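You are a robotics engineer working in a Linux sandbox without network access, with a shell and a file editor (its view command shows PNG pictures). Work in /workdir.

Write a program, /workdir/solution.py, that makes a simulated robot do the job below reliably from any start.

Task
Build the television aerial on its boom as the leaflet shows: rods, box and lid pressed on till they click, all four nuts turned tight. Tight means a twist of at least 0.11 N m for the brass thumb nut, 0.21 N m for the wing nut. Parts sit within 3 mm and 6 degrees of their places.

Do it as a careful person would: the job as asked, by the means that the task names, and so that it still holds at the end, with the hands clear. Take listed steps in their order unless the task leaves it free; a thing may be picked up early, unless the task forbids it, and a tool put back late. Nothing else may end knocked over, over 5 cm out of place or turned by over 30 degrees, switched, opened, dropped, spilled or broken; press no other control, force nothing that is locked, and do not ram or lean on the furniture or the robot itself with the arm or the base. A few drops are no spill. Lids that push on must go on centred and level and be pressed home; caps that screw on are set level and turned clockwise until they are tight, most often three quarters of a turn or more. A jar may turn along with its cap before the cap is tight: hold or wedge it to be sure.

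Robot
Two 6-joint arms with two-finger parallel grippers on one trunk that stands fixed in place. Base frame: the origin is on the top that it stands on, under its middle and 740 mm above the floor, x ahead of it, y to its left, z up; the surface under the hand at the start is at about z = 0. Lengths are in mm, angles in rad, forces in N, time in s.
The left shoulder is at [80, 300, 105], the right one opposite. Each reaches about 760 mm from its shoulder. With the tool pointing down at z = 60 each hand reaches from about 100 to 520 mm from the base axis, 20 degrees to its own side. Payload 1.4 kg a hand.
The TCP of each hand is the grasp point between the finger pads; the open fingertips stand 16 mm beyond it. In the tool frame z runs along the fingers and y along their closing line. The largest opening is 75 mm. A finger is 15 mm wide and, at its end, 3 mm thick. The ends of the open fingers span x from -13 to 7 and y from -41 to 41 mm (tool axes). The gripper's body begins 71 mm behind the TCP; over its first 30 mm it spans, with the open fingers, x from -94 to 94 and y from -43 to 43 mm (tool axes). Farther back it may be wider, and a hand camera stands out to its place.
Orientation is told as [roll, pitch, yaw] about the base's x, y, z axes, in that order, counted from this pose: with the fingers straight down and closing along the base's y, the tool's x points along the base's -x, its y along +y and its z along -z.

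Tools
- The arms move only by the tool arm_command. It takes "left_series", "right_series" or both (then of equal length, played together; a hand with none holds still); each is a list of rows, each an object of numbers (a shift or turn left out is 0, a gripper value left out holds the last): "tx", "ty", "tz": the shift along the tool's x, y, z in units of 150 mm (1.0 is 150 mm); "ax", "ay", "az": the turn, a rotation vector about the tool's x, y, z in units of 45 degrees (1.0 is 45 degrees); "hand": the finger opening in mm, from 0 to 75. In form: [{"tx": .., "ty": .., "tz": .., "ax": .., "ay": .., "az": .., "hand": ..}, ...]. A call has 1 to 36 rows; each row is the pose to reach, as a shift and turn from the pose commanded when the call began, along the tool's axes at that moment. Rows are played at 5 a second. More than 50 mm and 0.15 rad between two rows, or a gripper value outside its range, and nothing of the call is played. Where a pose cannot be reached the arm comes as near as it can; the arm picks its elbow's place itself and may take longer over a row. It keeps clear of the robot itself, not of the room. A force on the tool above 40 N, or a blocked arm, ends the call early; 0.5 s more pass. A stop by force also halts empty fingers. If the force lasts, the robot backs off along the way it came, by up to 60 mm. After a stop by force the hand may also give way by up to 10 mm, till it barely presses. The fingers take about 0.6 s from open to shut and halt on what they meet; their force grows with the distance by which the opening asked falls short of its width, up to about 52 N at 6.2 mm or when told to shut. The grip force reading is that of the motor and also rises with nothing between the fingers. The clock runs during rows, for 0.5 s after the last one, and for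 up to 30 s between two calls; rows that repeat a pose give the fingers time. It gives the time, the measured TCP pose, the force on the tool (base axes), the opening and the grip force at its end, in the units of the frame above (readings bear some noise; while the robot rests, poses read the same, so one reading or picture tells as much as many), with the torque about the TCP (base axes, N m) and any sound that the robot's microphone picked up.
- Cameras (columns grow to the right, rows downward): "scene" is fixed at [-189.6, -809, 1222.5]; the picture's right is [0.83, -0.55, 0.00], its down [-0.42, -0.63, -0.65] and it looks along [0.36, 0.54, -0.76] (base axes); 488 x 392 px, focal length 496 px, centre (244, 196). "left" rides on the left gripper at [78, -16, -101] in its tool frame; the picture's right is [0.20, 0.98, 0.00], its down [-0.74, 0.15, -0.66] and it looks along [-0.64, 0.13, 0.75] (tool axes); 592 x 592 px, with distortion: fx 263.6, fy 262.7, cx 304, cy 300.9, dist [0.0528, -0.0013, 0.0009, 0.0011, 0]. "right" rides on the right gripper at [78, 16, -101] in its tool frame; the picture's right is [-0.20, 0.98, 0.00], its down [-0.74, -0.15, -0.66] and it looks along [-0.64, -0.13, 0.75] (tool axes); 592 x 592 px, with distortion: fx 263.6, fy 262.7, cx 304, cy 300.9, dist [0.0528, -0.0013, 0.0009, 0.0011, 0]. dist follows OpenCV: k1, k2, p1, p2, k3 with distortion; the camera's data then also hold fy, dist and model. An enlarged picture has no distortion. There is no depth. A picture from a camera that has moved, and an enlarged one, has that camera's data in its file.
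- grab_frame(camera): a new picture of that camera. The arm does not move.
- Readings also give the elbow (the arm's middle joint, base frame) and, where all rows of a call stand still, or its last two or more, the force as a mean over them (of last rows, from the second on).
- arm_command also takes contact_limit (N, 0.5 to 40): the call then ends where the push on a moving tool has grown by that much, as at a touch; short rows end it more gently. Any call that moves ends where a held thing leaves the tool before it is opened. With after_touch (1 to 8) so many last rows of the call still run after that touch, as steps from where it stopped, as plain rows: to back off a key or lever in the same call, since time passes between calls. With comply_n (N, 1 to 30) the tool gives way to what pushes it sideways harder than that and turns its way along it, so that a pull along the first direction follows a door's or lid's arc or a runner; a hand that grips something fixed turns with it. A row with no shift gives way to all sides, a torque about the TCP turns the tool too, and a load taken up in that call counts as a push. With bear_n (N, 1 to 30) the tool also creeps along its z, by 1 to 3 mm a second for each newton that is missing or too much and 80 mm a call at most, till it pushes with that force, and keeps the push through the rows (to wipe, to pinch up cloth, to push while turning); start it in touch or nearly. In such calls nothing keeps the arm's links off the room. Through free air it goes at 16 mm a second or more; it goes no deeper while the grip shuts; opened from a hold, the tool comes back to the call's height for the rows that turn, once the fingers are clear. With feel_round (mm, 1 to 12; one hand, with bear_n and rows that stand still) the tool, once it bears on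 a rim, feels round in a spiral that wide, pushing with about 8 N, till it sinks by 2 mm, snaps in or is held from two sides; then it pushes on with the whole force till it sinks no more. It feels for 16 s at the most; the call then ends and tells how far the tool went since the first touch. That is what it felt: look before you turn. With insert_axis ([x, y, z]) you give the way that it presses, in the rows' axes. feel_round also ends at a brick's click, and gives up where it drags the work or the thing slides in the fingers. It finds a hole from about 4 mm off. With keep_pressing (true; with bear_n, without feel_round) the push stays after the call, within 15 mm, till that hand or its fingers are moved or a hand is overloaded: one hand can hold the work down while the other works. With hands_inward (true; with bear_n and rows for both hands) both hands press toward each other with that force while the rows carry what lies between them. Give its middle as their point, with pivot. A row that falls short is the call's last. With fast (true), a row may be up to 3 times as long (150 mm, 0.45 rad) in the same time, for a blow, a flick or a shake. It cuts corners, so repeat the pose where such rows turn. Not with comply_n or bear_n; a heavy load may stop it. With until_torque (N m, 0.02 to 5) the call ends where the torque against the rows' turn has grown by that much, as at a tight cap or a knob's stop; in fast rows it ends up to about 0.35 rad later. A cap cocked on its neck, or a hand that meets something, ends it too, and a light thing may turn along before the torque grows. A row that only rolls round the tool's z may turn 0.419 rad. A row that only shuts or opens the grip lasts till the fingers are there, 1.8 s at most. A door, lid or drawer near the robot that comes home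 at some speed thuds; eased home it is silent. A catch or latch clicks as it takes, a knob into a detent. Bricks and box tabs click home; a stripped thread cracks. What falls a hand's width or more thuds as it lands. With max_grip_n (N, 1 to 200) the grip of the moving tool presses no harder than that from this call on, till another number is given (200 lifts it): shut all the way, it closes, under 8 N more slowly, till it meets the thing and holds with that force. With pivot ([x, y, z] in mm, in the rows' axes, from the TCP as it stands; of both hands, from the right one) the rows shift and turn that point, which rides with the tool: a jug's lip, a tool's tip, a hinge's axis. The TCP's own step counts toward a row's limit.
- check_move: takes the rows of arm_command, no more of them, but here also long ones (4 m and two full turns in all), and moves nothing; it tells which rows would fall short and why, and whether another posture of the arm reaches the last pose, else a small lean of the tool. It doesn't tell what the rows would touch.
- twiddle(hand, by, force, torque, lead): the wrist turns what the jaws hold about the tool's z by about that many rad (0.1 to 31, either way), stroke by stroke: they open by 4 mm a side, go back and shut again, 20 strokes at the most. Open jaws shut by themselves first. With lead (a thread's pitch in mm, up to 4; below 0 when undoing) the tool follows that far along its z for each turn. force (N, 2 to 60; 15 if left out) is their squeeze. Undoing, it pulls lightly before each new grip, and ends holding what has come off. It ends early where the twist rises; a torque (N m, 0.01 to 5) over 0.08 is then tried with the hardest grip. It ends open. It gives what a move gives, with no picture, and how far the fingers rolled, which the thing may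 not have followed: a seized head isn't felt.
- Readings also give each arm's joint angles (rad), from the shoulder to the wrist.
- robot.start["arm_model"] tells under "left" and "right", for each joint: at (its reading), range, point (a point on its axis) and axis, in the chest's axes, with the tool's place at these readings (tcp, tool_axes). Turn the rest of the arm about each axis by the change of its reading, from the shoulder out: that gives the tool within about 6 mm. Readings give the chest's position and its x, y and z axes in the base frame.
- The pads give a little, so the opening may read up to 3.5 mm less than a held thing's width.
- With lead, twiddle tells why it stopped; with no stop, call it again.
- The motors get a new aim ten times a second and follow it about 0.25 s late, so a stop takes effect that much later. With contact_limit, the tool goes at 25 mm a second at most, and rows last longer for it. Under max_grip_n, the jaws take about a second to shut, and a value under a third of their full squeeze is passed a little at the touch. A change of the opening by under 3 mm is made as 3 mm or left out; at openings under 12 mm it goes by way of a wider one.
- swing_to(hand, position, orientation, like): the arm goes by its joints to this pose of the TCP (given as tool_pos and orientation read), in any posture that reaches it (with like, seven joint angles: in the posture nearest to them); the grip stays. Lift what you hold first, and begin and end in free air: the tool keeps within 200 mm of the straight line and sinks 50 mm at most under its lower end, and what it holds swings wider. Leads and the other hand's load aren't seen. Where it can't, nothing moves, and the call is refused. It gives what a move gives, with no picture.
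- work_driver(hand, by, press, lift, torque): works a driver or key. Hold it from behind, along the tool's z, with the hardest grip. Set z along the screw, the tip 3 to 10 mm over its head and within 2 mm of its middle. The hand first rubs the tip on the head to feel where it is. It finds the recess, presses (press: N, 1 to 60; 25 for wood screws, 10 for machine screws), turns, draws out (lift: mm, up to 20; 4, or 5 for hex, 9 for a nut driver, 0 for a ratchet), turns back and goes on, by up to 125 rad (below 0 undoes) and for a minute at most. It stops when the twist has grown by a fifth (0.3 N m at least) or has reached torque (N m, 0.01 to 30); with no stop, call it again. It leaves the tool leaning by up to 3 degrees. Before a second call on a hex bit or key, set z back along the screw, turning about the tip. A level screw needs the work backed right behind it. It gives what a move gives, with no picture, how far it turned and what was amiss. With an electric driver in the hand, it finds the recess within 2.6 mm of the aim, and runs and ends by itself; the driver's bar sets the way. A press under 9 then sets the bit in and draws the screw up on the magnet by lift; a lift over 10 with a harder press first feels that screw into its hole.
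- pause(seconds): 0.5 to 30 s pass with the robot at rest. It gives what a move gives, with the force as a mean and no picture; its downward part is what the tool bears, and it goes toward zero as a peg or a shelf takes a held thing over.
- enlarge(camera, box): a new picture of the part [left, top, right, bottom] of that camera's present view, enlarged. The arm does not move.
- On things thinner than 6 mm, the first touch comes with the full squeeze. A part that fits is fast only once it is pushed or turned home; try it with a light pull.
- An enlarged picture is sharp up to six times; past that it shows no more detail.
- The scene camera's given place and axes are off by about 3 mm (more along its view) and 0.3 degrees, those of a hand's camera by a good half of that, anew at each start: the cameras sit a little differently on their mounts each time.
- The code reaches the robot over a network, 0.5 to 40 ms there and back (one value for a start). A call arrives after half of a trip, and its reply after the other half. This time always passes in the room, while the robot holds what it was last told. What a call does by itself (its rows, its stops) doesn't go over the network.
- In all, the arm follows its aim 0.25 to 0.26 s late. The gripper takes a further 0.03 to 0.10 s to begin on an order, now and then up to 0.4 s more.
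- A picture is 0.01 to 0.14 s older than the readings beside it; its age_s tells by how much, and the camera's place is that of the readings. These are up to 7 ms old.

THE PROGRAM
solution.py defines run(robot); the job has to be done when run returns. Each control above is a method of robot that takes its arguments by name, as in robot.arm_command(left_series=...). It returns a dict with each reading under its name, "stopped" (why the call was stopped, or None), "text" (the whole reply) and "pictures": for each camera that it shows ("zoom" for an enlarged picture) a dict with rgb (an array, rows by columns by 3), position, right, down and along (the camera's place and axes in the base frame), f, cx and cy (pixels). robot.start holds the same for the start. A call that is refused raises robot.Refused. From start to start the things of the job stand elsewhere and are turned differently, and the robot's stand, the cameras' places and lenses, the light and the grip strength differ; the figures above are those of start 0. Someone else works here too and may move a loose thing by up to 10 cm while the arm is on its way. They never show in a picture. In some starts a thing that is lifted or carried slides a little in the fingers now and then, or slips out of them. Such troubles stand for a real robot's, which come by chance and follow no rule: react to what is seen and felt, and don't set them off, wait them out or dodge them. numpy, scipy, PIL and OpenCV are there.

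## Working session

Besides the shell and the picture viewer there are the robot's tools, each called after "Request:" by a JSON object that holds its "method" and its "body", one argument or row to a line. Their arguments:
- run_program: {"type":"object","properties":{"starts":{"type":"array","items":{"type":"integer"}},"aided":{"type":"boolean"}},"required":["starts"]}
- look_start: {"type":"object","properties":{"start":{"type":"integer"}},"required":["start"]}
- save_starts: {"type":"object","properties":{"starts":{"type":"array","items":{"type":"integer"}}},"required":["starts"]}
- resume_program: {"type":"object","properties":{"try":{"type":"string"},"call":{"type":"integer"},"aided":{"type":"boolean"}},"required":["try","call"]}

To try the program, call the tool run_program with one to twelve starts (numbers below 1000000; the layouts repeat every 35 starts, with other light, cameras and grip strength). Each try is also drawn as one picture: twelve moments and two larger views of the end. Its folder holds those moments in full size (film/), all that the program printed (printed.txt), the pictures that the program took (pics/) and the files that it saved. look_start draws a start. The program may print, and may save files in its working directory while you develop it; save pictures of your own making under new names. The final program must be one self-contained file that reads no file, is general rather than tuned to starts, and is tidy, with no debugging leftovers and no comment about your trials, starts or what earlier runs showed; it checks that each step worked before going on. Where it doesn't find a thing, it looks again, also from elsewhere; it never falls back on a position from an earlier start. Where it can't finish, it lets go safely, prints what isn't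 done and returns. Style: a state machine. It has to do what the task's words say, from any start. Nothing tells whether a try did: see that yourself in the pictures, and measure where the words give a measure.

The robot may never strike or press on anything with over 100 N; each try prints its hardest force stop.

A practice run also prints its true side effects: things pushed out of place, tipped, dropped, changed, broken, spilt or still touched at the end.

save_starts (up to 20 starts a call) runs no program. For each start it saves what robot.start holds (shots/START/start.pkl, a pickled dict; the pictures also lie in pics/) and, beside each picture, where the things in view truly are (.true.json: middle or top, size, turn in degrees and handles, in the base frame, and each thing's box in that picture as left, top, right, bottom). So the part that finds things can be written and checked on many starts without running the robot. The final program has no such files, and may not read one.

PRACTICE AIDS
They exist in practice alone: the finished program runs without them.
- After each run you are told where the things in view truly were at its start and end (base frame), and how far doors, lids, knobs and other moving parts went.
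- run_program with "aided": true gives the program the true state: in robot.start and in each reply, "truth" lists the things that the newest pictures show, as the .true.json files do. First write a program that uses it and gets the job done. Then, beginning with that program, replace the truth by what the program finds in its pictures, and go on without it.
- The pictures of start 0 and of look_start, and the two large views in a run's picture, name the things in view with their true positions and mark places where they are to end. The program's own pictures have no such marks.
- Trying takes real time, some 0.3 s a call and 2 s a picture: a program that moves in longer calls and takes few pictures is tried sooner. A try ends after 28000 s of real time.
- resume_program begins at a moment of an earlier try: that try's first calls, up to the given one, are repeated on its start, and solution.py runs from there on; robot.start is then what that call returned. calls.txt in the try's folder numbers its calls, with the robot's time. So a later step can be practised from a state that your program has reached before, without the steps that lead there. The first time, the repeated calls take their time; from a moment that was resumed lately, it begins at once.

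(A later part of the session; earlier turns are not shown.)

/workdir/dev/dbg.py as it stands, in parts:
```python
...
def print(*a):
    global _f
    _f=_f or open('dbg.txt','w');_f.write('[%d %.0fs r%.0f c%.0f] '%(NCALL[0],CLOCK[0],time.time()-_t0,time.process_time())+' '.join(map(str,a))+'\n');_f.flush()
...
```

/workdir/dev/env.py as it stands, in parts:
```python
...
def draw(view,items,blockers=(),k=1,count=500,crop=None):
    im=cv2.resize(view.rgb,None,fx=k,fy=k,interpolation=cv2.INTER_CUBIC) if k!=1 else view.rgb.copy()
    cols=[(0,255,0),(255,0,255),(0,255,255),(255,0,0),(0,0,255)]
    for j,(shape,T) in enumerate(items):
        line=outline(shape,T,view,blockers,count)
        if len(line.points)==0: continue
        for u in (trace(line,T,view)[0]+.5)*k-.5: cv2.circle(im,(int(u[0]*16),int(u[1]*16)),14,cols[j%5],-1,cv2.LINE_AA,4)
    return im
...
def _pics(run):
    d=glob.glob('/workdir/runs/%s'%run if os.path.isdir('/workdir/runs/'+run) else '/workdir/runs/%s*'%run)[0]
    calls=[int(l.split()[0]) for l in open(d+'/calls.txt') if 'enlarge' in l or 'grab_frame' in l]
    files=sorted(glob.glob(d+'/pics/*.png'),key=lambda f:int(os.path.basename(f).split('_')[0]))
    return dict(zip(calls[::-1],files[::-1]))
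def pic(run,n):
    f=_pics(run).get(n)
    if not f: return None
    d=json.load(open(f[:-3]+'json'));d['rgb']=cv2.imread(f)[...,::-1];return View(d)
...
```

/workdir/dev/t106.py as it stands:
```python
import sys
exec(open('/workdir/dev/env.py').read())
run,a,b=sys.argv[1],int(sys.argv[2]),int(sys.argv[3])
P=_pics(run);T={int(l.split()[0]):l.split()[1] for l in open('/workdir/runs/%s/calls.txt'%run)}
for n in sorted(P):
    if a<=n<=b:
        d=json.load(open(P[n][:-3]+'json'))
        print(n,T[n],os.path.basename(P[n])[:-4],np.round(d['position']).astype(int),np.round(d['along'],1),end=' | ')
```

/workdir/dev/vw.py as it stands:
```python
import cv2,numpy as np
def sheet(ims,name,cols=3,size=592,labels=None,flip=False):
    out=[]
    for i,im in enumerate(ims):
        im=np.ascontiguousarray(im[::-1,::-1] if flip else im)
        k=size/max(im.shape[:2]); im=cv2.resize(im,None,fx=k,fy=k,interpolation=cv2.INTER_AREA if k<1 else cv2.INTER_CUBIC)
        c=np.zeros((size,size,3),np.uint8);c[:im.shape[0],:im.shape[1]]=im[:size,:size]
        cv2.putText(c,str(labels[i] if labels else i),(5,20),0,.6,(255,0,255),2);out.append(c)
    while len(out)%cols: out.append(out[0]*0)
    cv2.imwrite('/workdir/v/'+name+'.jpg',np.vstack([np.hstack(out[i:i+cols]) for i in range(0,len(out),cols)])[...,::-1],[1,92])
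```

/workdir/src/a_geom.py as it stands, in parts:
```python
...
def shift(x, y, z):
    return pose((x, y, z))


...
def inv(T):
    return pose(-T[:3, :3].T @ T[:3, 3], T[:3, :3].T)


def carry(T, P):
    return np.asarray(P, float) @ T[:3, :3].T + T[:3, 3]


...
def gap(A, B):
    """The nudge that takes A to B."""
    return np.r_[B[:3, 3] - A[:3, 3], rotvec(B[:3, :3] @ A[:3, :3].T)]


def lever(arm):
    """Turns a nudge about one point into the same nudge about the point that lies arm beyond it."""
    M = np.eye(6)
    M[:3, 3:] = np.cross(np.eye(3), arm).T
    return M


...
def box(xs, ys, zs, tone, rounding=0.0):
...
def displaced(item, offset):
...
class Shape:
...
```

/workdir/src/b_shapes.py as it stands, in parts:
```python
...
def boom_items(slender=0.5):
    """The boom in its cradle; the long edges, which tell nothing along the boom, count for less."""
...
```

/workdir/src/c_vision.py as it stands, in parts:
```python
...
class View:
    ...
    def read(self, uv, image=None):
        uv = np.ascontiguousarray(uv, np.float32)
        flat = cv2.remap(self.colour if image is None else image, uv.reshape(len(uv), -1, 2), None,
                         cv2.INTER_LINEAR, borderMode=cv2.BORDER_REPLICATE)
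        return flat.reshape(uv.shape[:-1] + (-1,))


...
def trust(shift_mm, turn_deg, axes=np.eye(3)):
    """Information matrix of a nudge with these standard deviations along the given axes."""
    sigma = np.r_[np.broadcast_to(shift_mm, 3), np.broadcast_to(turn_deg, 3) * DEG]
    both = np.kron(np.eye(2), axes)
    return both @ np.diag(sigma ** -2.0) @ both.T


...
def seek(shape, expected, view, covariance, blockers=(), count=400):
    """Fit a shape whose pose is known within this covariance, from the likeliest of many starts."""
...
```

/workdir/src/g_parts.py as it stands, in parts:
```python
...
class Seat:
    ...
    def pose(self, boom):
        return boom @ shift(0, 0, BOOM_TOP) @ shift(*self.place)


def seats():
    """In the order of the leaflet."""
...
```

```bash
cd /workdir; cat src/l_screw.py; sed -n 56,100p src/b_shapes.py
```

```text
# ---------------------------------------------------------------------------
# Turning a nut tight
# ---------------------------------------------------------------------------

@dataclass
class Thread:
    pitch: float            # mm
    tight: float            # N m, as the task asks
    behind: float           # rad by which the pads lag the nut, so that their squeeze helps to turn it


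THREADS = {WING_NUT: Thread(1.0, 0.21, 0.13), THUMB_NUT: Thread(0.7, 0.11, 0.0)}


class Winder:
    """Turns a nut that is on its stud, stroke by stroke.  nut is its pose as this arm meets it."""

    def __init__(self, cell, arm, seat):
        self.cell, self.arm, self.seat, self.kind, self.thread = cell, arm, seat, seat.kind, THREADS[seat.kind]
        self.grasp = next(grasp for grasp in GRASPS[seat.kind] if grasp.mounts)
        self.opening = self.grasp.width + 11
        self.nut = self.upright(seat.part.pose)
        self.G = inv(self.nut) @ arm.pose
        self.wanted = 1.35 * self.thread.tight + STIFFNESS[5] * np.clip(arm.friction[5], 0.007, 0.016)   # as read

    @staticmethod
    def upright(T):
        return shift(0, 0, T[2, 3]) @ level(T)

    def twist(self):
        return self.arm.reply[self.arm.side + "_torque"][2]

    def turned(self, angle):
        return self.nut @ shift(0, 0, -self.thread.pitch * angle / (2 * math.pi)) @ turn(Z, -angle)

    def room(self):
        """The turns, from here to the end of the wrist's roll."""
        turns = np.arange(0.13, 4.4, 0.13)
        q, margin = self.arm.solve(np.array([self.turned(a) @ self.G for a in turns]))
        return turns[np.cumprod((margin > 0.0) & (self.arm.roll(q) < -FIRST_ROLL + 0.2)) > 0]

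    def wind(self, turns, **options):
        """Turn the nut clockwise, bearing on it lightly.  Returns why the robot stopped early, or None."""
        path = self.arm.solve(np.array([self.turned(a) @ self.G for a in turns]))[0]
        stopped = self.arm.follow(path, push=-2.5 * Z, **options)
        short = (gap(self.turned(turns[-1]) @ self.G, self.arm.pose)[5] + 0.3) % (2 * math.pi) - 0.3
        self.nut = self.turned(turns[-1] - short)
        return stopped

    def regrip(self, force, behind):
        """Let go of the nut, turn the hand back as far as it goes, and take hold again."""
        arm, G = self.arm, turn(Z, behind) @ self.grasp.pose
        arm.grip(self.opening)
        now = gap(self.nut @ G, arm.pose)[5]
        backs = np.arange(-0.5, 0.75, 1 / len(self.kind.twins)) * 2 * math.pi
        rolls = arm.roll(arm.q) - 0.92 * (backs - now)
        q, margin = arm.solve(np.array([self.nut @ turn(Z, back) @ G for back in backs]))
        backs = backs[(margin > 0) & (arm.roll(q) > FIRST_ROLL - 0.2) & (np.abs(arm.roll(q) - rolls) < 1)]
        if not len(backs):
            raise NoWay(f"the hand cannot go back round the {self.kind.name}")
        back = backs.max()
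        turns = np.linspace(now, back, 3 + int(abs(back - now) / 0.13))[1:]
        rises = np.minimum(4, 8 * np.minimum(np.abs(turns - now), np.abs(back - turns)))
        path = [self.nut @ shift(0, 0, rise) @ turn(Z, a) @ G for a, rise in zip(turns, rises)]
        stopped = arm.follow(arm.solve(np.array(path))[0])
        self.nut = self.nut @ turn(Z, back)
        self.look()
        arm.settle(self.nut @ G, 2.2)
        arm.grip(0, max_grip_n=force)
        self.G = inv(self.nut) @ arm.pose
        if stopped or abs(arm.opening - self.grasp.width + 1) > 3:
            raise Trouble(f"the fingers did not shut on the {self.kind.name}")

    def come_down(self):
        """Bring the open hand from free air round a nut that has been let go, and take hold."""
        arm = self.arm
        twin = max(self.kind.twins, key=lambda twin: arm.solve(self.nut @ twin @ self.grasp.pose)[1])
        self.nut = self.nut @ twin
        self.cell.travel(arm, arm.solve(shift(0, 0, 30) @ self.nut @ self.grasp.pose)[0], hand=self.opening)
        self.look()
        if arm.glide(self.nut @ self.grasp.pose, step_mm=6):
            raise Trouble(f"the fingers met something at the {self.kind.name}")
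        self.regrip(GRIP, 0.0)

    def look(self):
        view = self.arm.look(carry(self.nut, self.kind.skin), 1.6)
        doubt = np.linalg.inv(trust((1.5, 1.5, 1.0), (0.7, 0.7, 6 if self.kind is WING_NUT else 0.1)))
        found = seek(self.kind.shape, self.nut, view, doubt, self.cell.blockers(self.arm, self.seat.part))
        if found.score > 0.5:
            self.nut = self.upright(found.pose)

    def tighten(self):
        """Turn by small steps with the hardest grip.  Returns the greatest twist that has been read."""
        self.regrip(200, self.thread.behind)
        twists = [0.0, 0.0]
        for angle in np.arange(0.06, min(self.room()[-1], 1.6), 0.06):
            q = self.arm.solve(self.turned(angle) @ self.G)[0]
            if self.arm.send([q + self.arm.strain(q, -2.5 * Z) - self.arm.droop] * 2):
                break
            twists.append(self.twist())
            means = np.convolve(twists, np.ones(3) / 3, "valid")
            if means[-1] > self.wanted or means[-1] < 0.7 * means.max() > 0.7 * self.thread.tight:
                break
        self.nut = self.turned(-gap(self.nut @ self.G, self.arm.pose)[5])
        self.arm.send([self.arm.motors - self.arm.droop])
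        return np.convolve(twists + [0], np.ones(3) / 3, "valid").max()

    def run_down(self):
        for _ in range(40):
            turns = self.room()
            stopped = len(turns) and self.wind(turns, until_torque=0.5 * self.thread.tight)
            if (stopped or self.twist() > 0.7 * self.thread.tight) and self.tighten() > self.wanted - 0.03:
                return
            self.regrip(GRIP, self.thread.behind / 2)
        raise Trouble(f"the {self.kind.name} does not get tight")


BOOM_TOP, STUD_TOP = 31.0, 75.0
STUDS = (262.0, 210.0)
REFLECTOR_HOLE, BOX_HOLE = 170.0, 91.0
ROD_HOLES = tuple(39.0 - 43.0 * k for k in range(8))
TERMINALS = (22.0, -22.0)
GLEAM = 1.5                                  # radius of the part of a bright tube that stands out against the wood


def boom_items(slender=0.5):
    """The boom in its cradle; the long edges, which tell nothing along the boom, count for less."""
    items = [weighted(slender, box((-7.5, 7.5), (-278.2, 278.2), (16, BOOM_TOP), "metal")),
             weighted(0.6 * slender, box((-23.6, 23.6), (-288.7, 288.7), (0, 7.4), "wood"))]
    for s in (1, -1):
        items.append(box((-14.6, 14.6), (s * 278.2, s * 288), (6, 25.5), "wood"))
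        items += [box((s * 7.8, s * 19.8), (y - 6, y + 6), (6, 27.8), "wood") for y in (236, -25.4, -240.2)]
    for y in STUDS:
        items += [tube((0, y, 30), (0, y, 74), 2.7, "metal", ends=False),
                  tube((0, y, 74), (0, y, STUD_TOP), 2.7, "metal", end_radius=1.7)]
    return items + [hole((0, y, BOOM_TOP), Z, 2.2, 4) for y in (REFLECTOR_HOLE, BOX_HOLE, *ROD_HOLES)]


def clip(half, tone, outside=12.0, top=0.0):
    """The two legs that go astride the boom, and the peg between them."""
    legs = [prism([(s * 7.8, top), (s * outside, top), (s * outside, -11), (s * 9.3, -11), (s * 7.8, -8)],
                  1, (-half, half), tone)
            for s in (1, -1)]
    return [*legs, tube((0, 0, 1), (0, 0, -4.9), 2.4, tone, ends=False),
            tube((0, 0, -4.9), (0, 0, -6), 2.4, tone, end_radius=1.2)]


def rod_shape(half, tone):
    items = [box((-11.75, 11.75), (-7.8, 7.8), (0, 16), tone, 1.45), *clip(7.9, tone, 11.8, 1.4)]
    for s in (1, -1):
        items += [weighted(0.2, tube((s * 11, 0, 4.6), (s * (half - 2.9), 0, 4.6), GLEAM, "metal", ends=False)),
                  weighted(1.5, tube((s * (half - 2.9), 0, 4.6), (s * (half + 2.9), 0, 4.6), 3.1, tone))]
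    return Shape(*items)


def block_shape():
    items = []
    for s in (1, -1):
        items += [tube((0, s * 26, 0), (0, s * 26, 22), 10, "black"), hole((0, s * 26, 22), Z, 3.4),
                  prism([(0, 0), (s * 21, 0), (s * 21, 20), (s * 14, 20), (0, 7)], 0, (-9, 9), "black")]
    return Shape(*items)
```

```bash
cd /workdir; export OMP_NUM_THREADS=1 OPENBLAS_NUM_THREADS=1; cat > dev/pn.py <<'E'
import sys
exec(open('/workdir/dev/env.py').read())
import vw
run,cols,size=sys.argv[1],int(sys.argv[2]),int(sys.argv[3]);ns=[int(a) for a in sys.argv[4:]]
P=_pics(run)
if len(ns)==2 and ns[1]<0: ns=[n for n in sorted(P) if ns[0]<=n<=-ns[1]]
vw.sheet([cv2.imread(P[n])[...,::-1] for n in ns],'a',cols,size,[str(n) for n in ns])
E
python dev/t106.py 061_start183 860 1130 | fold -w 4000; python dev/pn.py 061_start183 6 300 402 407 411 425 523 550 555 578 856 857 859 $(python - <<'E'
exec(open('/workdir/dev/env.py').read())
ns=[n for n in sorted(_pics('061_start183')) if 860<n<1100]
print(*ns[::max(1,len(ns)//19)][:19])
E
)
```

```text
868 1521.0 927_zoom [318 -39 209] [ 0.1  0.6 -0.7] | 877 1527.0 936_zoom [317 -39 208] [ 0.2  0.7 -0.7] | 883 1530.9 942_zoom [317 -38 208] [ 0.1  0.7 -0.7] | 892 1537.1 951_zoom [316 -39 208] [ 0.2  0.7 -0.7] | 902 1544.4 961_zoom [319 -39 201] [ 0.1  0.7 -0.7] | 904 1546.3 963_zoom [317 -34 202] [ 0.1  0.6 -0.8] | 907 1564.5 966_zoom [316 -32 204] [ 0.1  0.6 -0.8] | 909 1566.4 968_zoom [320 -26 210] [ 0.1  0.6 -0.8] | 918 1572.5 977_zoom [320 -26 210] [ 0.1  0.6 -0.8] | 927 1578.4 986_zoom [320 -26 211] [ 0.1  0.6 -0.8] | 936 1584.7 995_zoom [320 -26 211] [ 0.1  0.6 -0.8] | 945 1590.7 1004_zoom [320 -26 211] [ 0.1  0.6 -0.8] | 955 1598.0 1015_zoom [320 -27 205] [ 0.1  0.6 -0.8] | 957 1599.9 1017_zoom [319 -24 206] [ 0.1  0.6 -0.8] | 960 1617.9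 1020_zoom [322 -19 209] [ 0.1  0.6 -0.8] | 962 1619.8 1022_zoom [325 -15 215] [ 0.1  0.6 -0.8] | 971 1625.9 1031_zoom [324 -15 215] [ 0.1  0.6 -0.8] | 980 1632.4 1040_zoom [323 -16 216] [ 0.1  0.5 -0.8] | 989 1638.6 1049_zoom [323 -16 217] [ 0.1  0.5 -0.8] | 998 1644.6 1058_zoom [324 -15 218] [ 0.1  0.5 -0.8] | 1008 1651.9 1068_zoom [326 -17 210] [ 0.1  0.6 -0.8] | 1010 1653.6 1070_zoom [324 -12 212] [ 0.1  0.5 -0.9] | 1013 1671.5 1073_zoom [326  -6 215] [ 0.1  0.5 -0.9] | 1015 1673.4 1075_zoom [332  -2 220] [ 0.   0.5 -0.9] | 1024 1679.5 1084_zoom [332  -2 221] [ 0.   0.5 -0.9] | 1033 1685.5 1094_zoom [332  -2 221] [ 0.   0.5 -0.9] | 1042 1691.5 1103_zoom [332  -2 221] [ 0.   0.5 -0.9] | 1051 1697.5 1112_zoom [332  -2 221] [ 0.   0.5 -0.9] | 1061 1704.9 1122_zoom [333  -3 215] [ 0.   0.5 -0.9] | 1063 1706.6 1124_zoom [331  -2 216] [ 0.   0.5 -0.9] | 1066 1724.8 1127_zoom [336   8 219] [ 0.   0.4 -0.9] | 1068 1726.8 1129_zoom [338  11 226] [ 0.   0.4 -0.9] | 1077 1732.9 1138_zoom [338  11 226] [ 0.   0.4 -0.9] | 1086 1738.8 1147_zoom [338  11 226] [ 0.   0.4 -0.9] | 1095 1744.9 1156_zoom [338  11 226] [ 0.   0.4 -0.9] | 1104 1750.8 1165_zoom [338  10 226] [ 0.   0.4 -0.9] | 1114 1758.2 1175_zoom [338   9 221] [-0.   0.4 -0.9] | 1116 1760.0 1177_zoom [339  13 220] [-0.   0.4 -0.9] | 1119 1777.9 1181_zoom [340  23 222] [-0.   0.3 -1. ] | 1121 1779.8 1183_zoom [347  26 226] [-0.1  0.3 -1. ] | 1130 1785.8 1192_zoom [346  26 226] [-0.1  0.3 -0.9] | 
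```

View /workdir/v/a.jpg

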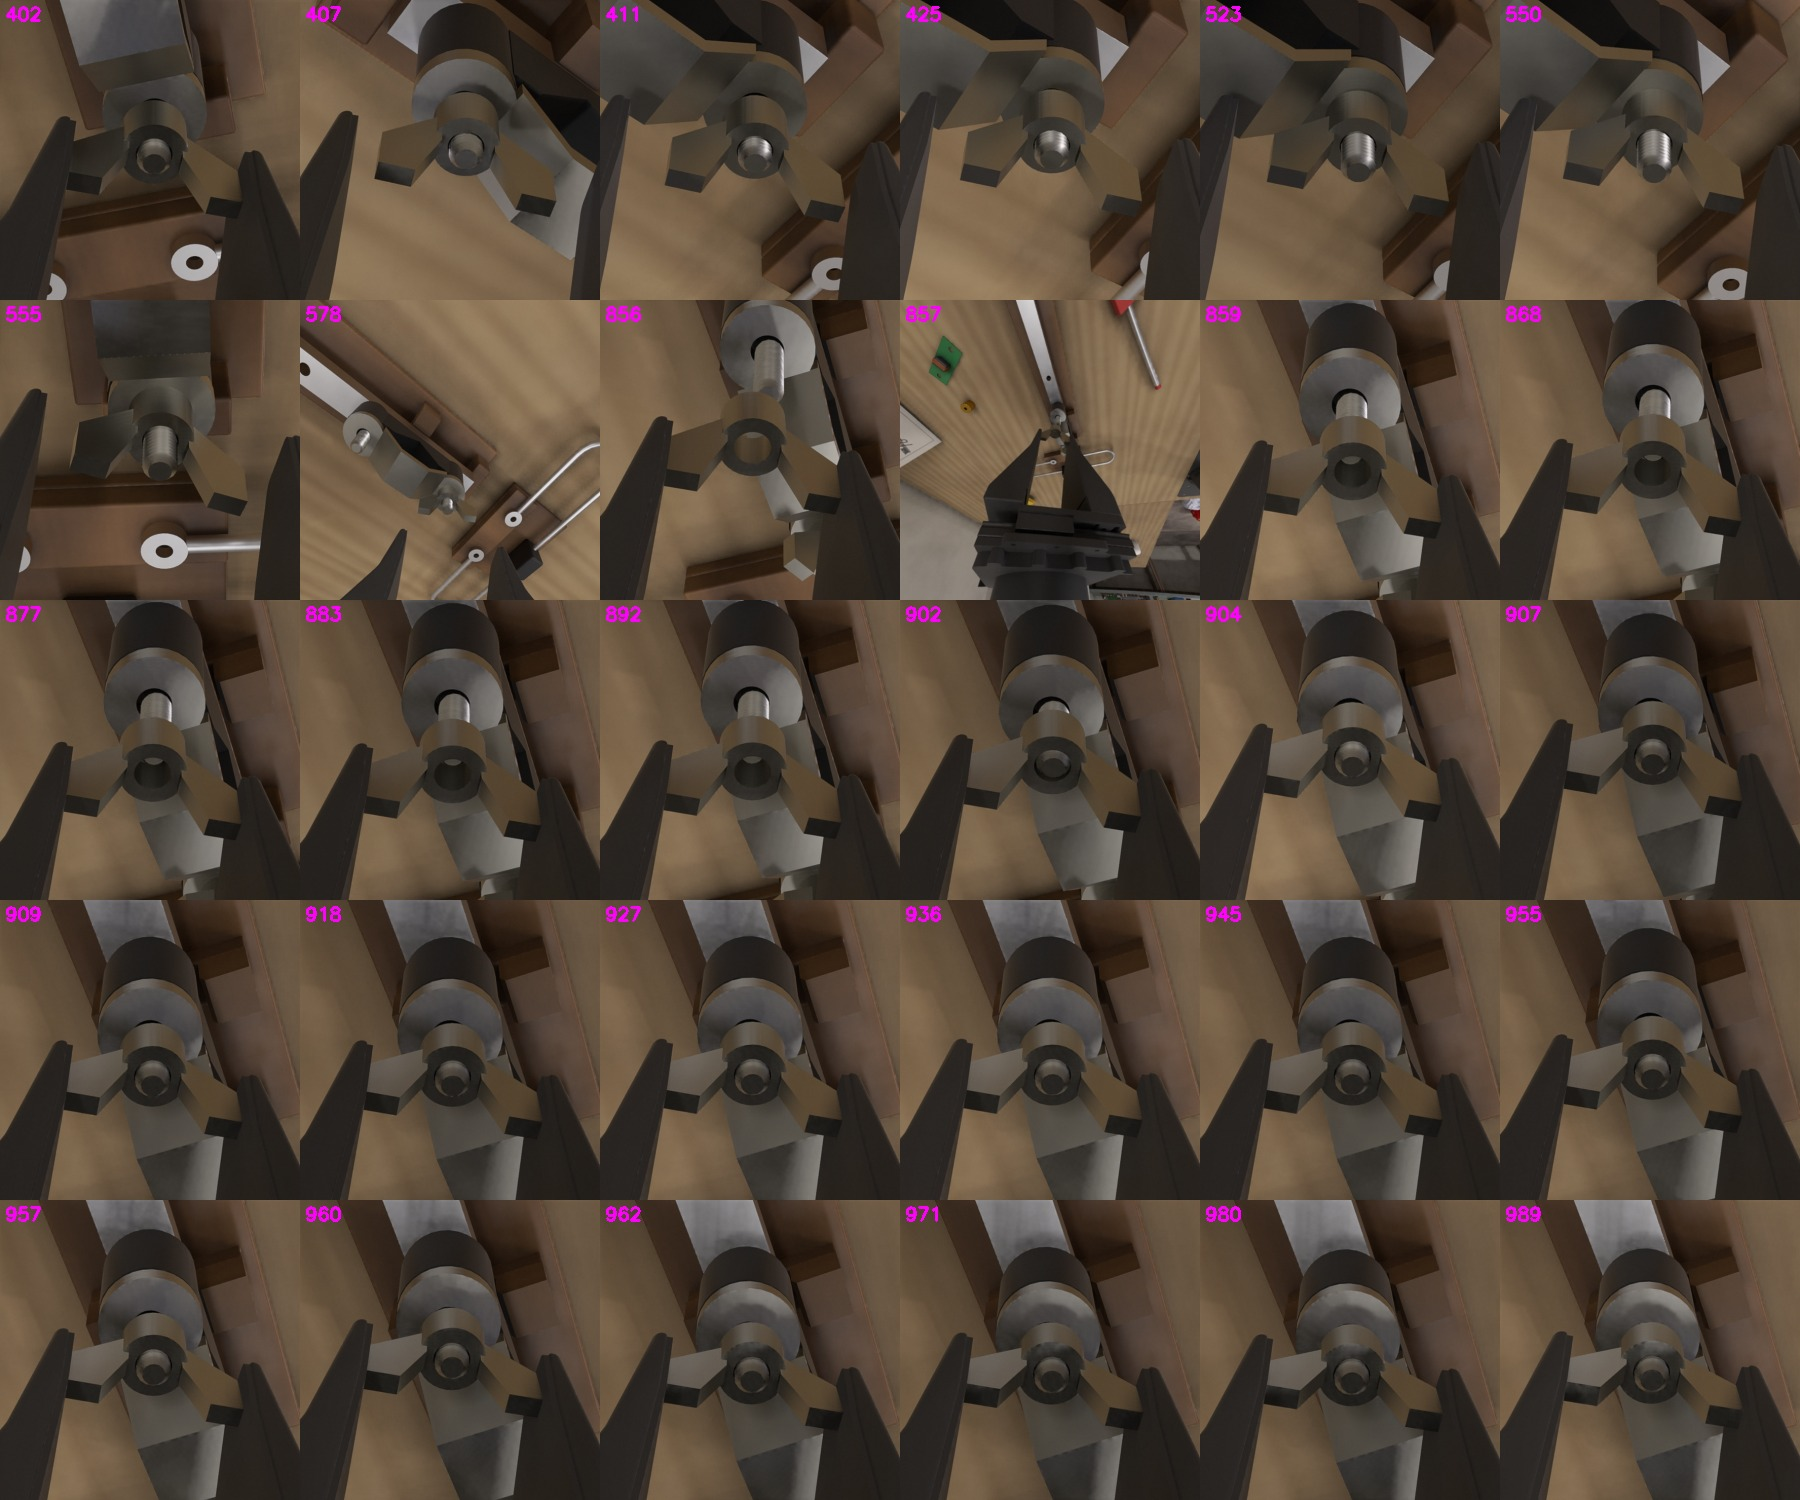

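```bash
cd /workdir; export OMP_NUM_THREADS=1 OPENBLAS_NUM_THREADS=1; python dev/t106.py 061_start183 330 386; python dev/t106.py 061_start183 1130 1290; python - <<'E'
exec(open('/workdir/dev/env.py').read())
import vw
P=_pics('061_start183')
def crop(n,box=None):
    im=cv2.imread(P[n])[...,::-1]
    if box: im=cv2.resize(im[box[1]:box[3],box[0]:box[2]],(592,592),interpolation=cv2.INTER_CUBIC)
    return im
ns=[n for n in sorted(P) if 1130<n<1533 and 'left' in P[n]]
print(ns)
vw.sheet([crop(578),crop(857,(200,100,440,340)),crop(904),crop(907),crop(909),crop(ns[3],(150,60,470,380))],'a',3,600,['578','857','904','907','909',str(ns[3])])
E
```

```text
330 552.2 370_zoom [ 222 -259   66] [-0.4  0.9 -0.1] | 333 559.3 374_zoom [138 104 187] [-0.1 -0.1 -1. ] | 334 559.4 375_right [138 104 187] [-0.1 -0.1 -1. ] | 342 580.0 383_left [ 41 126 187] [ 0.6 -0.1 -0.8] | 344 582.5 385_zoom [ 48 125 146] [ 0.6 -0.1 -0.8] | 352 591.0 394_zoom [ 48 123 163] [ 0.6 -0.1 -0.8] | 355 596.4 397_zoom [326  11 221] [ 0.1  0.7 -0.7] | 356 596.5 398_left [326  11 221] [ 0.1  0.7 -0.7] | 358 598.6 400_zoom [322  10 206] [ 0.1  0.7 -0.8] | 361 600.2 403_zoom [324   9 208] [ 0.1  0.6 -0.8] | 366 603.4 408_zoom [324  10 207] [ 0.1  0.7 -0.8] | 372 607.3 414_zoom [324  10 209] [ 0.1  0.6 -0.8] | 379 611.8 421_zoom [323  11 208] [ 0.1  0.7 -0.8] | 386 617.1 428_zoom [327   8 204] [ 0.1  0.7 -0.8] | 1130 1785.8 1192_zoom [346  26 226] [-0.1  0.3 -0.9] | 1139 1791.8 1201_zoom [345  26 227] [-0.   0.3 -0.9] | 1148 1797.8 1210_zoom [344  26 228] [-0.   0.3 -0.9] | 1157 1803.7 1219_zoom [343  27 228] [-0.   0.3 -0.9] | 1167 1811.1 1229_zoom [343  25 221] [-0.   0.4 -0.9] | 1169 1812.8 1231_zoom [346  30 222] [-0.1  0.3 -0.9] | 1172 1830.8 1234_zoom [350  36 223] [-0.1  0.3 -1. ] | 1174 1832.8 1236_zoom [351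  40 228] [-0.1  0.3 -1. ] | 1183 1838.9 1245_zoom [352  41 228] [-0.1  0.3 -1. ] | 1192 1844.9 1254_zoom [352  41 228] [-0.1  0.3 -1. ] | 1201 1850.9 1263_zoom [350  40 228] [-0.1  0.3 -1. ] | 1210 1856.9 1272_zoom [349  40 227] [-0.1  0.3 -1. ] | 1220 1864.2 1282_zoom [350  39 222] [-0.1  0.3 -0.9] | 1222 1865.9 1284_zoom [350  45 223] [-0.1  0.3 -1. ] | 1225 1884.0 1288_zoom [353  52 224] [-0.1  0.2 -1. ] | 1227 1885.7 1290_zoom [355  53 227] [-0.1  0.2 -1. ] | 1236 1891.7 1299_zoom [353  53 226] [-0.1  0.2 -1. ] | 1238 1893.4 1301_zoom [347  55 225] [-0.1  0.2 -1. ] | 1247 1899.5 1310_zoom [346  56 227] [-0.1  0.2 -1. ] | 1256 1905.5 1319_zoom [346  56 227] [-0.1  0.2 -1. ] | 1266 1913.0 1329_zoom [346  55 224] [-0.1  0.2 -1. ] | 1268 1914.9 1331_zoom [348  61 225] [-0.1  0.2 -1. ] | 1271 1932.7 1334_zoom [347  66 227] [-0.1  0.1 -1. ] | 1274 1935.5 1337_zoom [348  66 239] [-0.1  0.1 -1. ] | 1278 1949.3 1341_zoom [204 132 182] [-0.1 -0.1 -1. ] | 1279 1949.3 1342_left [204 132 182] [-0.1 -0.1 -1. ] | 1286 1967.9 1349_left [128  87 190] [ 0.6  0.2 -0.8] | 1288 1971.4 1351_zoom [129  90 144] [ 0.6  0.2 -0.8] | [1279, 1286, 1308, 1309, 1315, 1321, 1331, 1332, 1338, 1344, 1356, 1357, 1363, 1369, 1379, 1380, 1387, 1393, 1404, 1405, 1412, 1418, 1435, 1436, 1446, 1450, 1466, 1467, 1477, 1481, 1494, 1495, 1505, 1509, 1525, 1526]
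```

View /workdir/v/a.jpg

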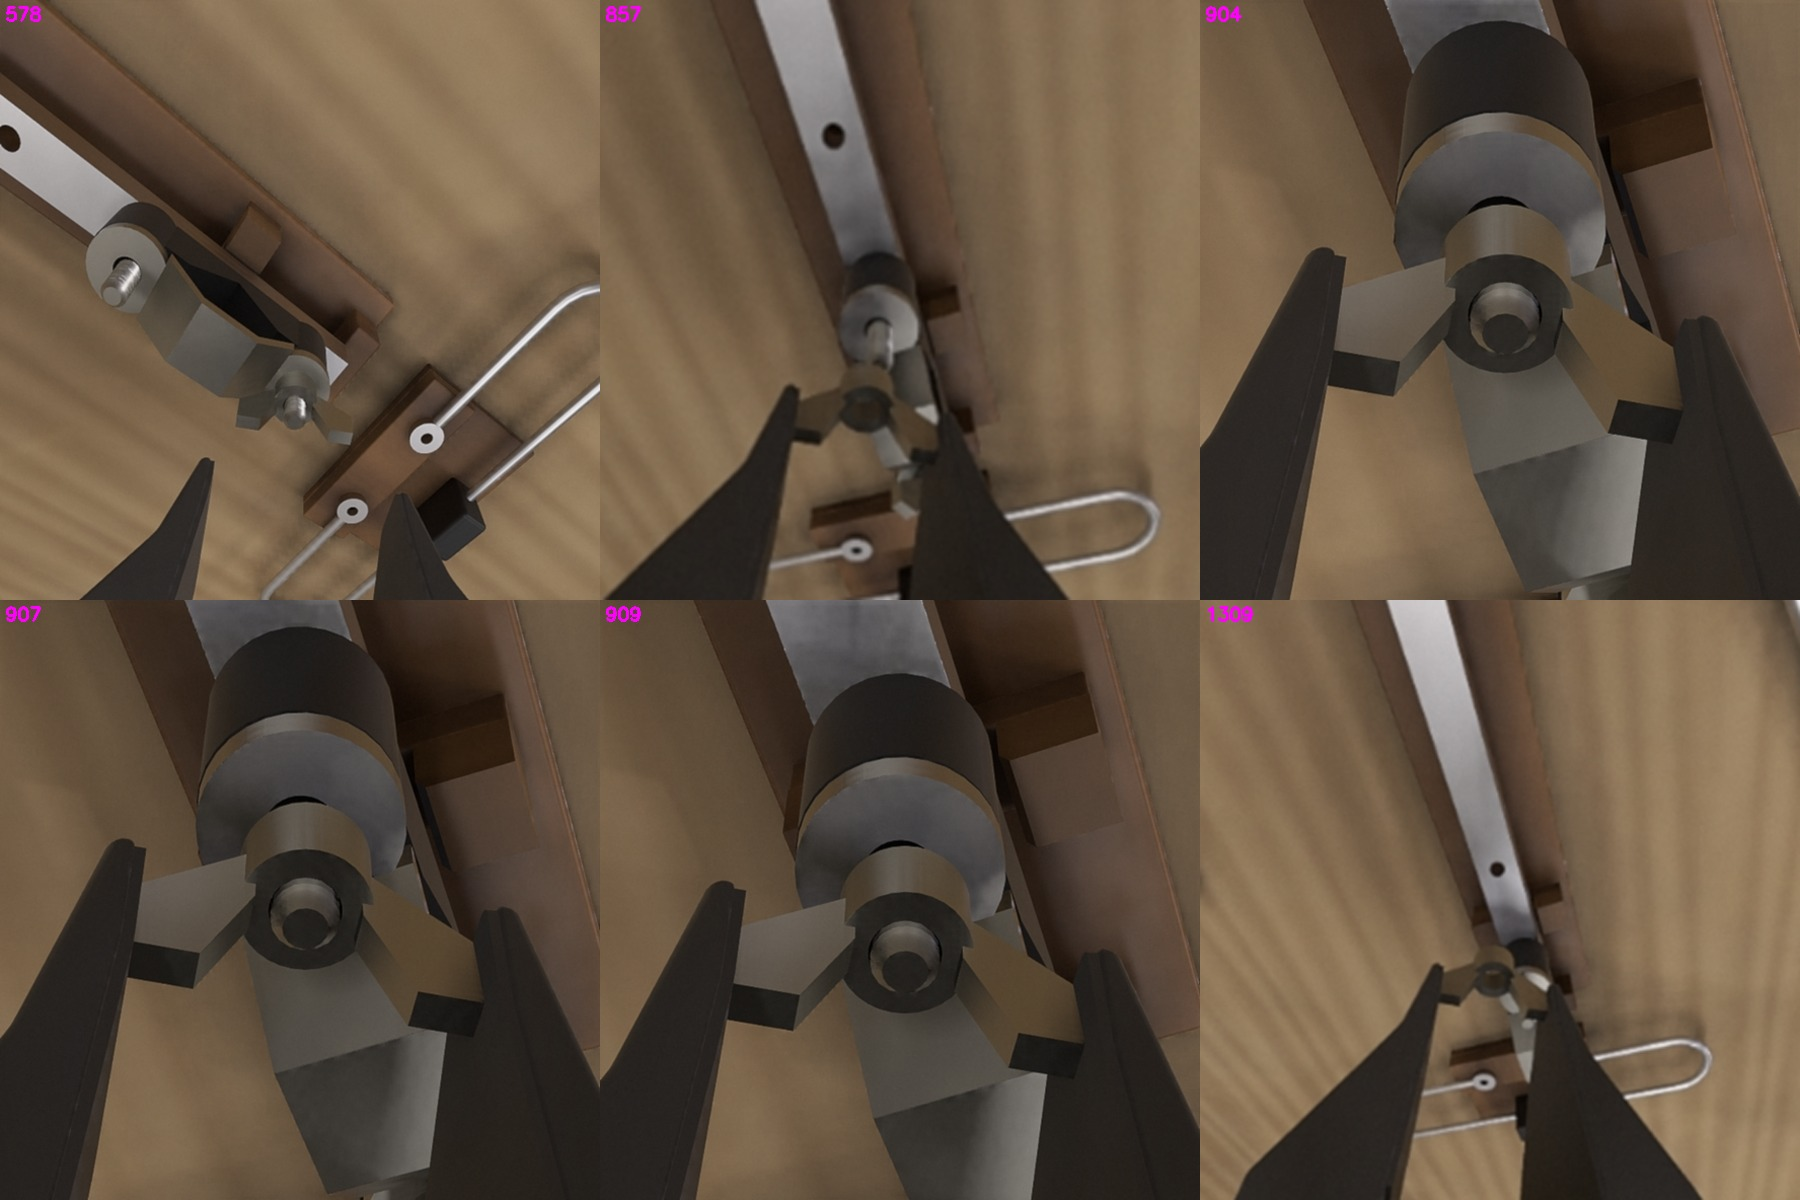

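```bash
cd /workdir; export OMP_NUM_THREADS=1 OPENBLAS_NUM_THREADS=1; grep -n "^def seek" -A22 src/c_vision.py; grep -n "^def fit" -A6 src/c_vision.py; grep -n "^BOOM\b\|^STEP\|^BOOM =" src/*.py; grep -n "^def seek_boom" -A16 src/*.py; cat > dev/t107.py <<'E'
exec(open('/workdir/dev/env.py').read())
import vw
run='061_start183';B0=shift(330,-180,0)
I=boom_items();wood=Shape(*I[1:10]);S=seats()
metal=Shape(I[0],*I[10:],*[displaced(i,S[k].pose(np.eye(4))[:3,3]) for k in (0,1) for i in S[k].kind.shape.items])
ims=[]
for n in (356,578,857,1309):
    v=pic(run,n);about=lever(B0[:3,3]-carry(B0,(0,236,30)))
    best=lambda sh,T,d,bl:max((seek(sh,shift(*o)@T,v,about@np.linalg.inv(d)@about.T,bl) for o in [(0,0,0)]+[(a,b,c) for a in(-6,6) for b in(-6,6) for c in (0,8)]),key=lambda f:f.score)
    m=best(metal,B0,trust(6,2),[])
    w=best(wood,m.pose,trust(4,1.5),[(metal,m.pose)])
    k=shift(0,236,20)
    print(n,round(m.score,2),round(w.score,2),'boom vs cradle',gap(w.pose@k,m.pose@k)*([1]*3+[57.3]*3))
    ims.append(draw(v,[(metal,m.pose)]) if 0 else draw(v,[(wood,m.pose),(metal,m.pose)],[(metal,m.pose)],2 if n!=578 else 1)[(slice(100,700),slice(320,920)) if n!=578 else (slice(None),)])
vw.sheet(ims,'a',2,750,['356','578','857','1309'])
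E
python dev/t107.py
```

```text
259:def seek(shape, expected, view, covariance, blockers=(), count=400):
260-    """Fit a shape whose pose is known within this covariance, from the likeliest of many starts."""
261-    line = outline(shape, expected, view, blockers, 200)
262-    if len(line.points) < 10:
263-        return Fit(expected, 0.0, 0, np.zeros((6, 6)))
264-    middle = carry(expected, line.points.mean(0))
265-    to_middle, ray = lever(middle - expected[:3, 3]), unit(middle - view.pose[:3, 3])
266-    there = to_middle @ covariance @ to_middle.T
267-    across = np.eye(3) - np.outer(ray, ray)
268-    reach = 1.7 * math.sqrt(np.linalg.eigvalsh(across @ there[:3, :3] @ across)[-1])
269-    spin, step = 1.5 * math.sqrt(ray @ there[3:, 3:] @ ray), 1.5 / line.points.std(0).max()
270-    turned = [pose(middle) @ turn(ray, k * step) @ pose(-middle) @ expected
271-              for k in range(-int(spin / step), int(spin / step) + 1)]
272-    starts = [expected] + slide(shape, turned, view, max(reach, 1.5), blockers)
273-    first = min(max(reach / 3, 1.0), 4.0)
274-    fits = [fit(shape, T, [view], np.linalg.inv(covariance), blockers, np.geomspace(first, 0.25, 8), expected, count)
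275-            for T in starts]
276-    return max(fits, key=lambda found: found.score)
277-
278-
182:def fit(shape, start, views, prior, blockers=(), spreads=(1.5, 1.0, 0.6, 0.35, 0.2, 0.2), expected=None, count=300):
183-    """Move the shape from its start pose until its edges lie on those of the views.
184-
185-    The spreads (mm) tell how far an edge is sought in each round; the prior ties the result to the
186-    expected pose.  Blur makes a shape look a little fatter or thinner, so that is fitted too."""
187-    T, expected = start, start if expected is None else expected
188-    result = Fit(T, 0.0, 0, np.zeros((6, 6)))
src/b_shapes.py:153:BOOM = Shape(*boom_items())
src/b_shapes.py:154:STEP = Shape(box((-15, 65), (315, 377), (0, 6), "wood"), box((-15, 65), (315, 338), (5, 14), "wood"))
src/f_calib.py:22:def seek_boom(arm, view, places):
src/f_calib.py-23-    """The best fit of the boom in a view, tried from each of these rough poses."""
src/f_calib.py-24-    hand = [(gripper(round(arm.opening)), arm.pose)]
src/f_calib.py-25-    fits = [seek(BOOM, T, view, 2 * Calibration([arm], T).doubt(arm), hand) for T in places]
src/f_calib.py-26-    return max(fits, key=lambda found: found.score * (found.seen > 150))
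src/f_calib.py-27-
src/f_calib.py-28-
src/f_calib.py-29-def level(T):
src/f_calib.py-30-    """The pose on the table that is nearest to T."""
src/f_calib.py-31-    return pose((*T[:2, 3], 0), rot(Z * math.atan2(T[1, 0], T[0, 0])))
src/f_calib.py-32-
src/f_calib.py-33-
src/f_calib.py-34-def mount_camera(arm):
src/f_calib.py-35-    """Find where the camera sits on the hand, from the way that it sees the open fingers."""
src/f_calib.py-36-    arm.grip(75)
src/f_calib.py-37-    shape = fingers(round(arm.opening, 1))
src/f_calib.py-38-    view = arm.look(carry(arm.pose, shape.points[shape.points[:, 2] > -20]), 1.25)
356 0.8 0.68 boom vs cradle [-0.43  0.91 -1.94  0.96  0.61  0.34]
578 0.71 0.76 boom vs cradle [0.84 0.77 7.51 1.39 0.35 0.26]
857 0.54 0.53 boom vs cradle [ 1.46  2.79  6.62  2.33 -1.09 -0.52]
1309 0.38 0.56 boom vs cradle [ 2.2   1.63 -7.52 -0.56 -2.75 -0.03]
```

View /workdir/v/a.jpg

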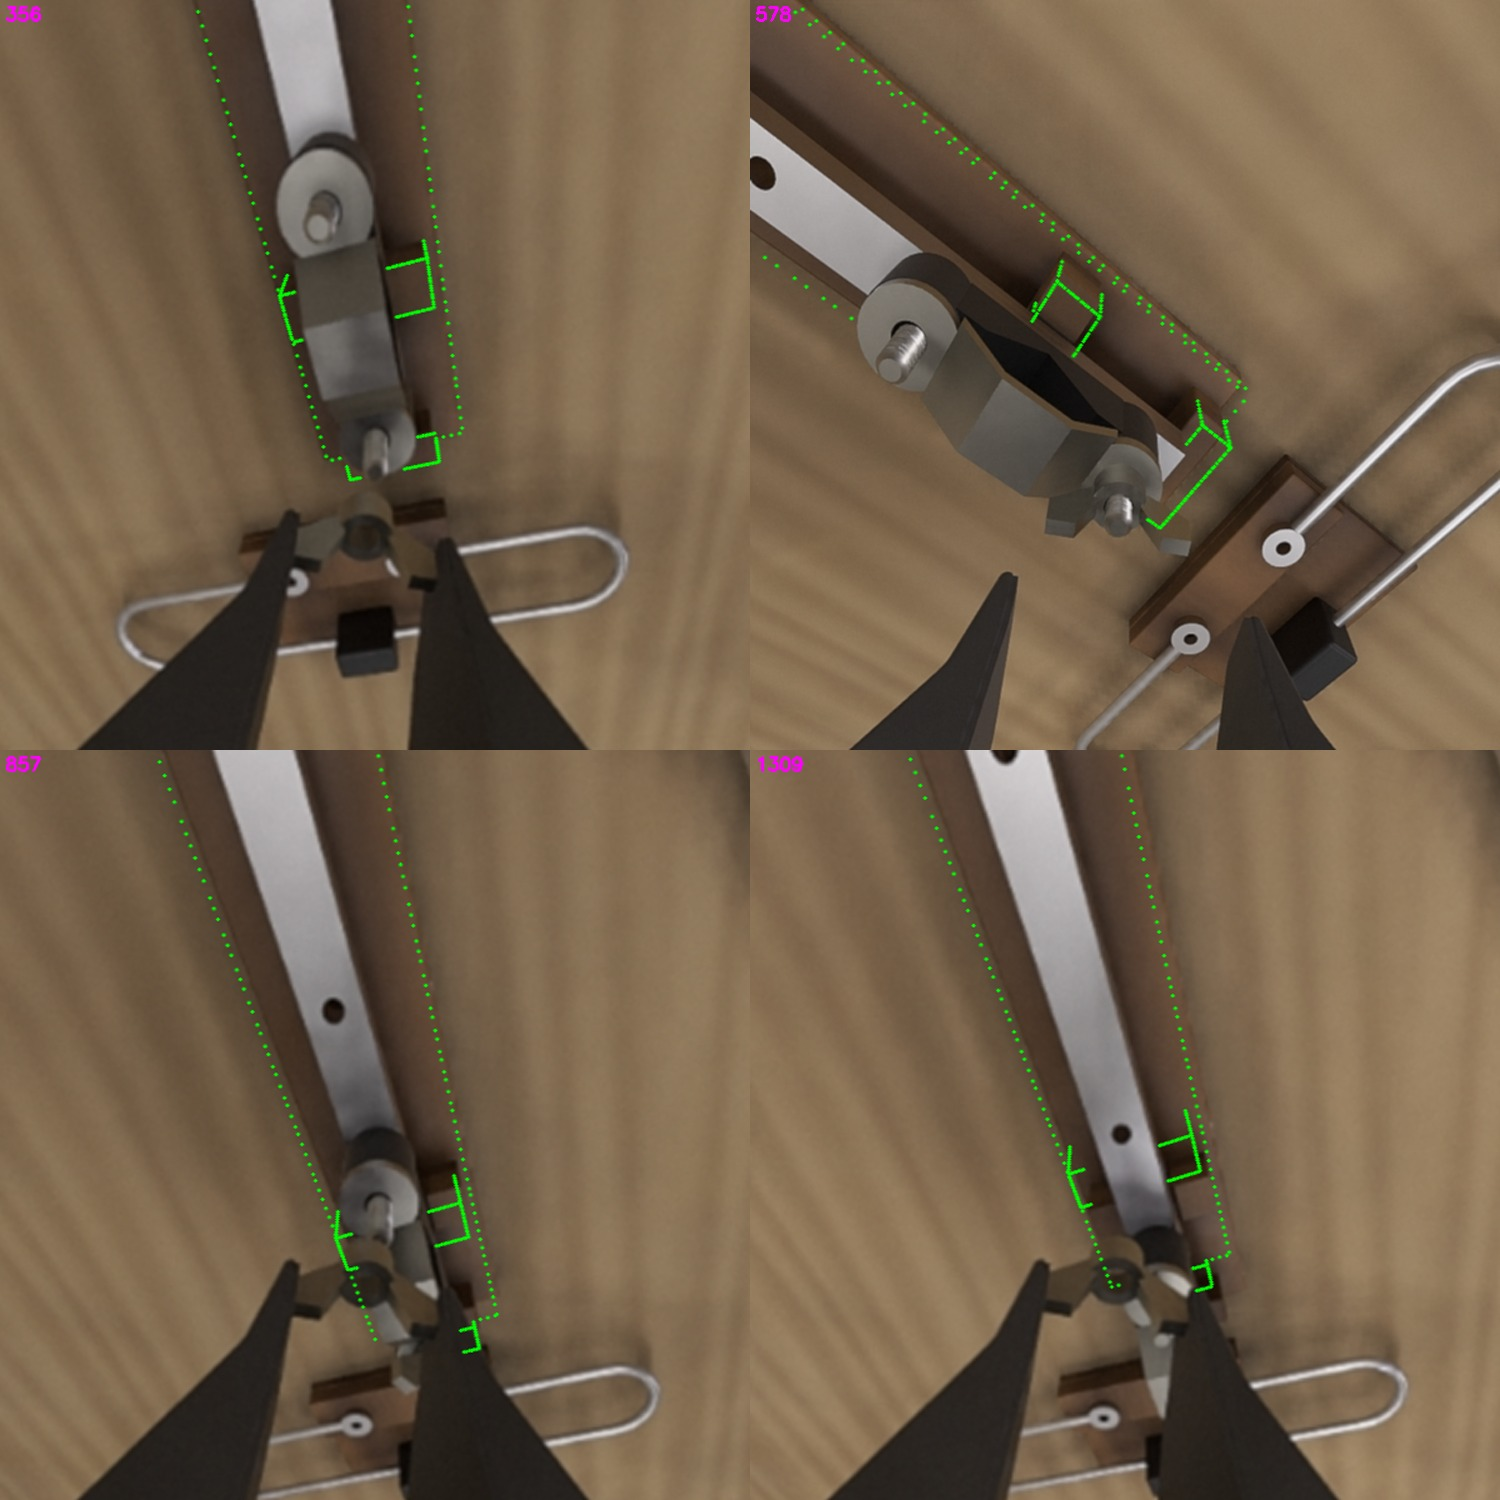

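```bash
cd /workdir; export OMP_NUM_THREADS=1 OPENBLAS_NUM_THREADS=1; sed -n '550,580p' runs/061_start183/calls.txt | tr '\n' ';'; echo; python dev/t106.py 061_start189 215 470 | fold -w 4000; python dev/pn.py 061_start189 6 300 470 473 477 480 483 487 490 493 496 500 502 520 524 527 531 534 538 541 544 548 551 555 558 562 565 568 602 606 608 621
```

```text
550 981.8 s enlarge;551 983.8 s arm_command;552 997.1 s arm_command;553 998.4 s arm_command;554 1004.8 s arm_command;555 1004.8 s enlarge;556 1005.6 s arm_command;557 1006.3 s arm_command;558 1007.1 s arm_command;559 1008.6 s arm_command;560 1009.5 s arm_command;561 1010.5 s arm_command;562 1011.4 s arm_command;563 1012.3 s arm_command;564 1013.3 s arm_command;565 1014.2 s arm_command;566 1015.1 s arm_command;567 1016.1 s arm_command;568 1017.0 s arm_command;569 1017.9 s arm_command;570 1018.9 s arm_command;571 1019.8 s arm_command;572 1020.7 s arm_command;573 1021.7 s arm_command;574 1022.8 s arm_command;575 1023.7 s arm_command;576 1025.3 s arm_command;577 1027.0 s arm_command;578 1027.0 s enlarge;579 1030.0 s swing_to;580 1035.3 s arm_command;
217 411.0 252_zoom [349 372 198] [-0.2  0.6 -0.8] | 219 412.5 254_zoom [352 374 190] [-0.2  0.6 -0.8] | 221 416.1 256_zoom [350 371 151] [-0.2  0.6 -0.8] | 224 419.5 259_zoom [349 371 197] [-0.2  0.6 -0.8] | 227 422.6 262_left [453 344 173] [ 0.1  0.8 -0.6] | 229 425.7 264_zoom [457 355 124] [ 0.1  0.8 -0.6] | 233 430.8 269_zoom [457 354 137] [ 0.1  0.8 -0.6] | 236 434.3 272_zoom [345 356 197] [-0.1  0.8 -0.6] | 237 434.4 273_left [345 356 197] [-0.1  0.8 -0.6] | 239 436.3 275_zoom [349 351 187] [-0.1  0.8 -0.6] | 246 440.8 282_zoom [349 354 188] [-0.1  0.8 -0.6] | 249 442.4 285_zoom [349 354 188] [-0.1  0.8 -0.6] | 251 443.8 287_zoom [352 354 179] [-0.2  0.8 -0.6] | 253 446.1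 289_zoom [349 355 163] [-0.1  0.8 -0.6] | 256 449.5 292_zoom [347 354 207] [-0.2  0.8 -0.6] | 259 459.0 296_left [199 156 198] [ 0.  -0.2 -1. ] | 262 462.2 299_left [204 154 197] [-0.  -0.2 -1. ] | 264 464.8 301_zoom [214 175 161] [-0.  -0.2 -1. ] | 292 487.3 330_zoom [216 176 183] [-0.  -0.2 -1. ] | 296 498.1 334_zoom [245 392  58] [-0.6  0.8  0. ] | 297 498.2 335_left [245 392  58] [-0.6  0.8  0. ] | 303 508.4 341_left [223 444 186] [-0.4  0.5 -0.8] | 305 510.4 344_zoom [239 447 142] [-0.5  0.4 -0.7] | 309 515.5 348_zoom [239 446 162] [-0.5  0.4 -0.7] | 312 518.9 351_zoom [403 431 218] [-0.6  0.3 -0.7] | 313 519.0 352_left [403 431 218] [-0.6  0.3 -0.7] | 315 521.0 354_zoom [409 440 200] [-0.6  0.3 -0.7] | 319 523.4 358_zoom [410 440 201] [-0.6  0.3 -0.7] | 321 525.0 360_zoom [411 441 195] [-0.6  0.2 -0.7] | 323 526.8 362_zoom [409 440 188] [-0.6  0.3 -0.7] | 328 551.5 368_zoom [367 405 194] [-0.3  0.6 -0.8] | 344 586.5 385_zoom [363 400 194] [-0.3  0.6 -0.8] | 355 614.5 397_zoom [364 402 192] [-0.3  0.6 -0.8] | 363 642.7 406_zoom [359 398 193] [-0.2  0.6 -0.8] | 369 669.4 412_zoom [361 400 193] [-0.2  0.6 -0.8] | 375 695.5 419_zoom [364 400 192] [-0.3  0.6 -0.8] | 391 730.2 436_zoom [366 403 190] [-0.3  0.6 -0.8] | 400 757.7 445_zoom [360 398 191] [-0.2  0.6 -0.8] | 410 784.3 456_zoom [363 402 189] [-0.3  0.6 -0.8] | 416 808.9 463_zoom [368 403 188] [-0.3  0.6 -0.8] | 422 834.8 469_zoom [361 399 188] [-0.2  0.6 -0.8] | 427 852.7 475_zoom [260 495 192] [ 0.6 -0.2 -0.8] | 451 874.6 499_zoom [288 541 235] [ 0.4 -0.5 -0.8] | 457 891.6 505_right [ 360 -184  146] [ 0.8  0.2 -0.5] | 460 895.2 509_right [ 316 -285  167] [ 0.9  0.3 -0.2] | 463 901.7 512_right [ 458 -359  175] [-0.1  1.  -0.2] | 466 907.3 515_right [ 501 -220  259] [ 0.2  0.7 -0.7] | 470 916.2 519_right [ 314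 -209   77] [ 1.   0.2 -0. ] | 
```

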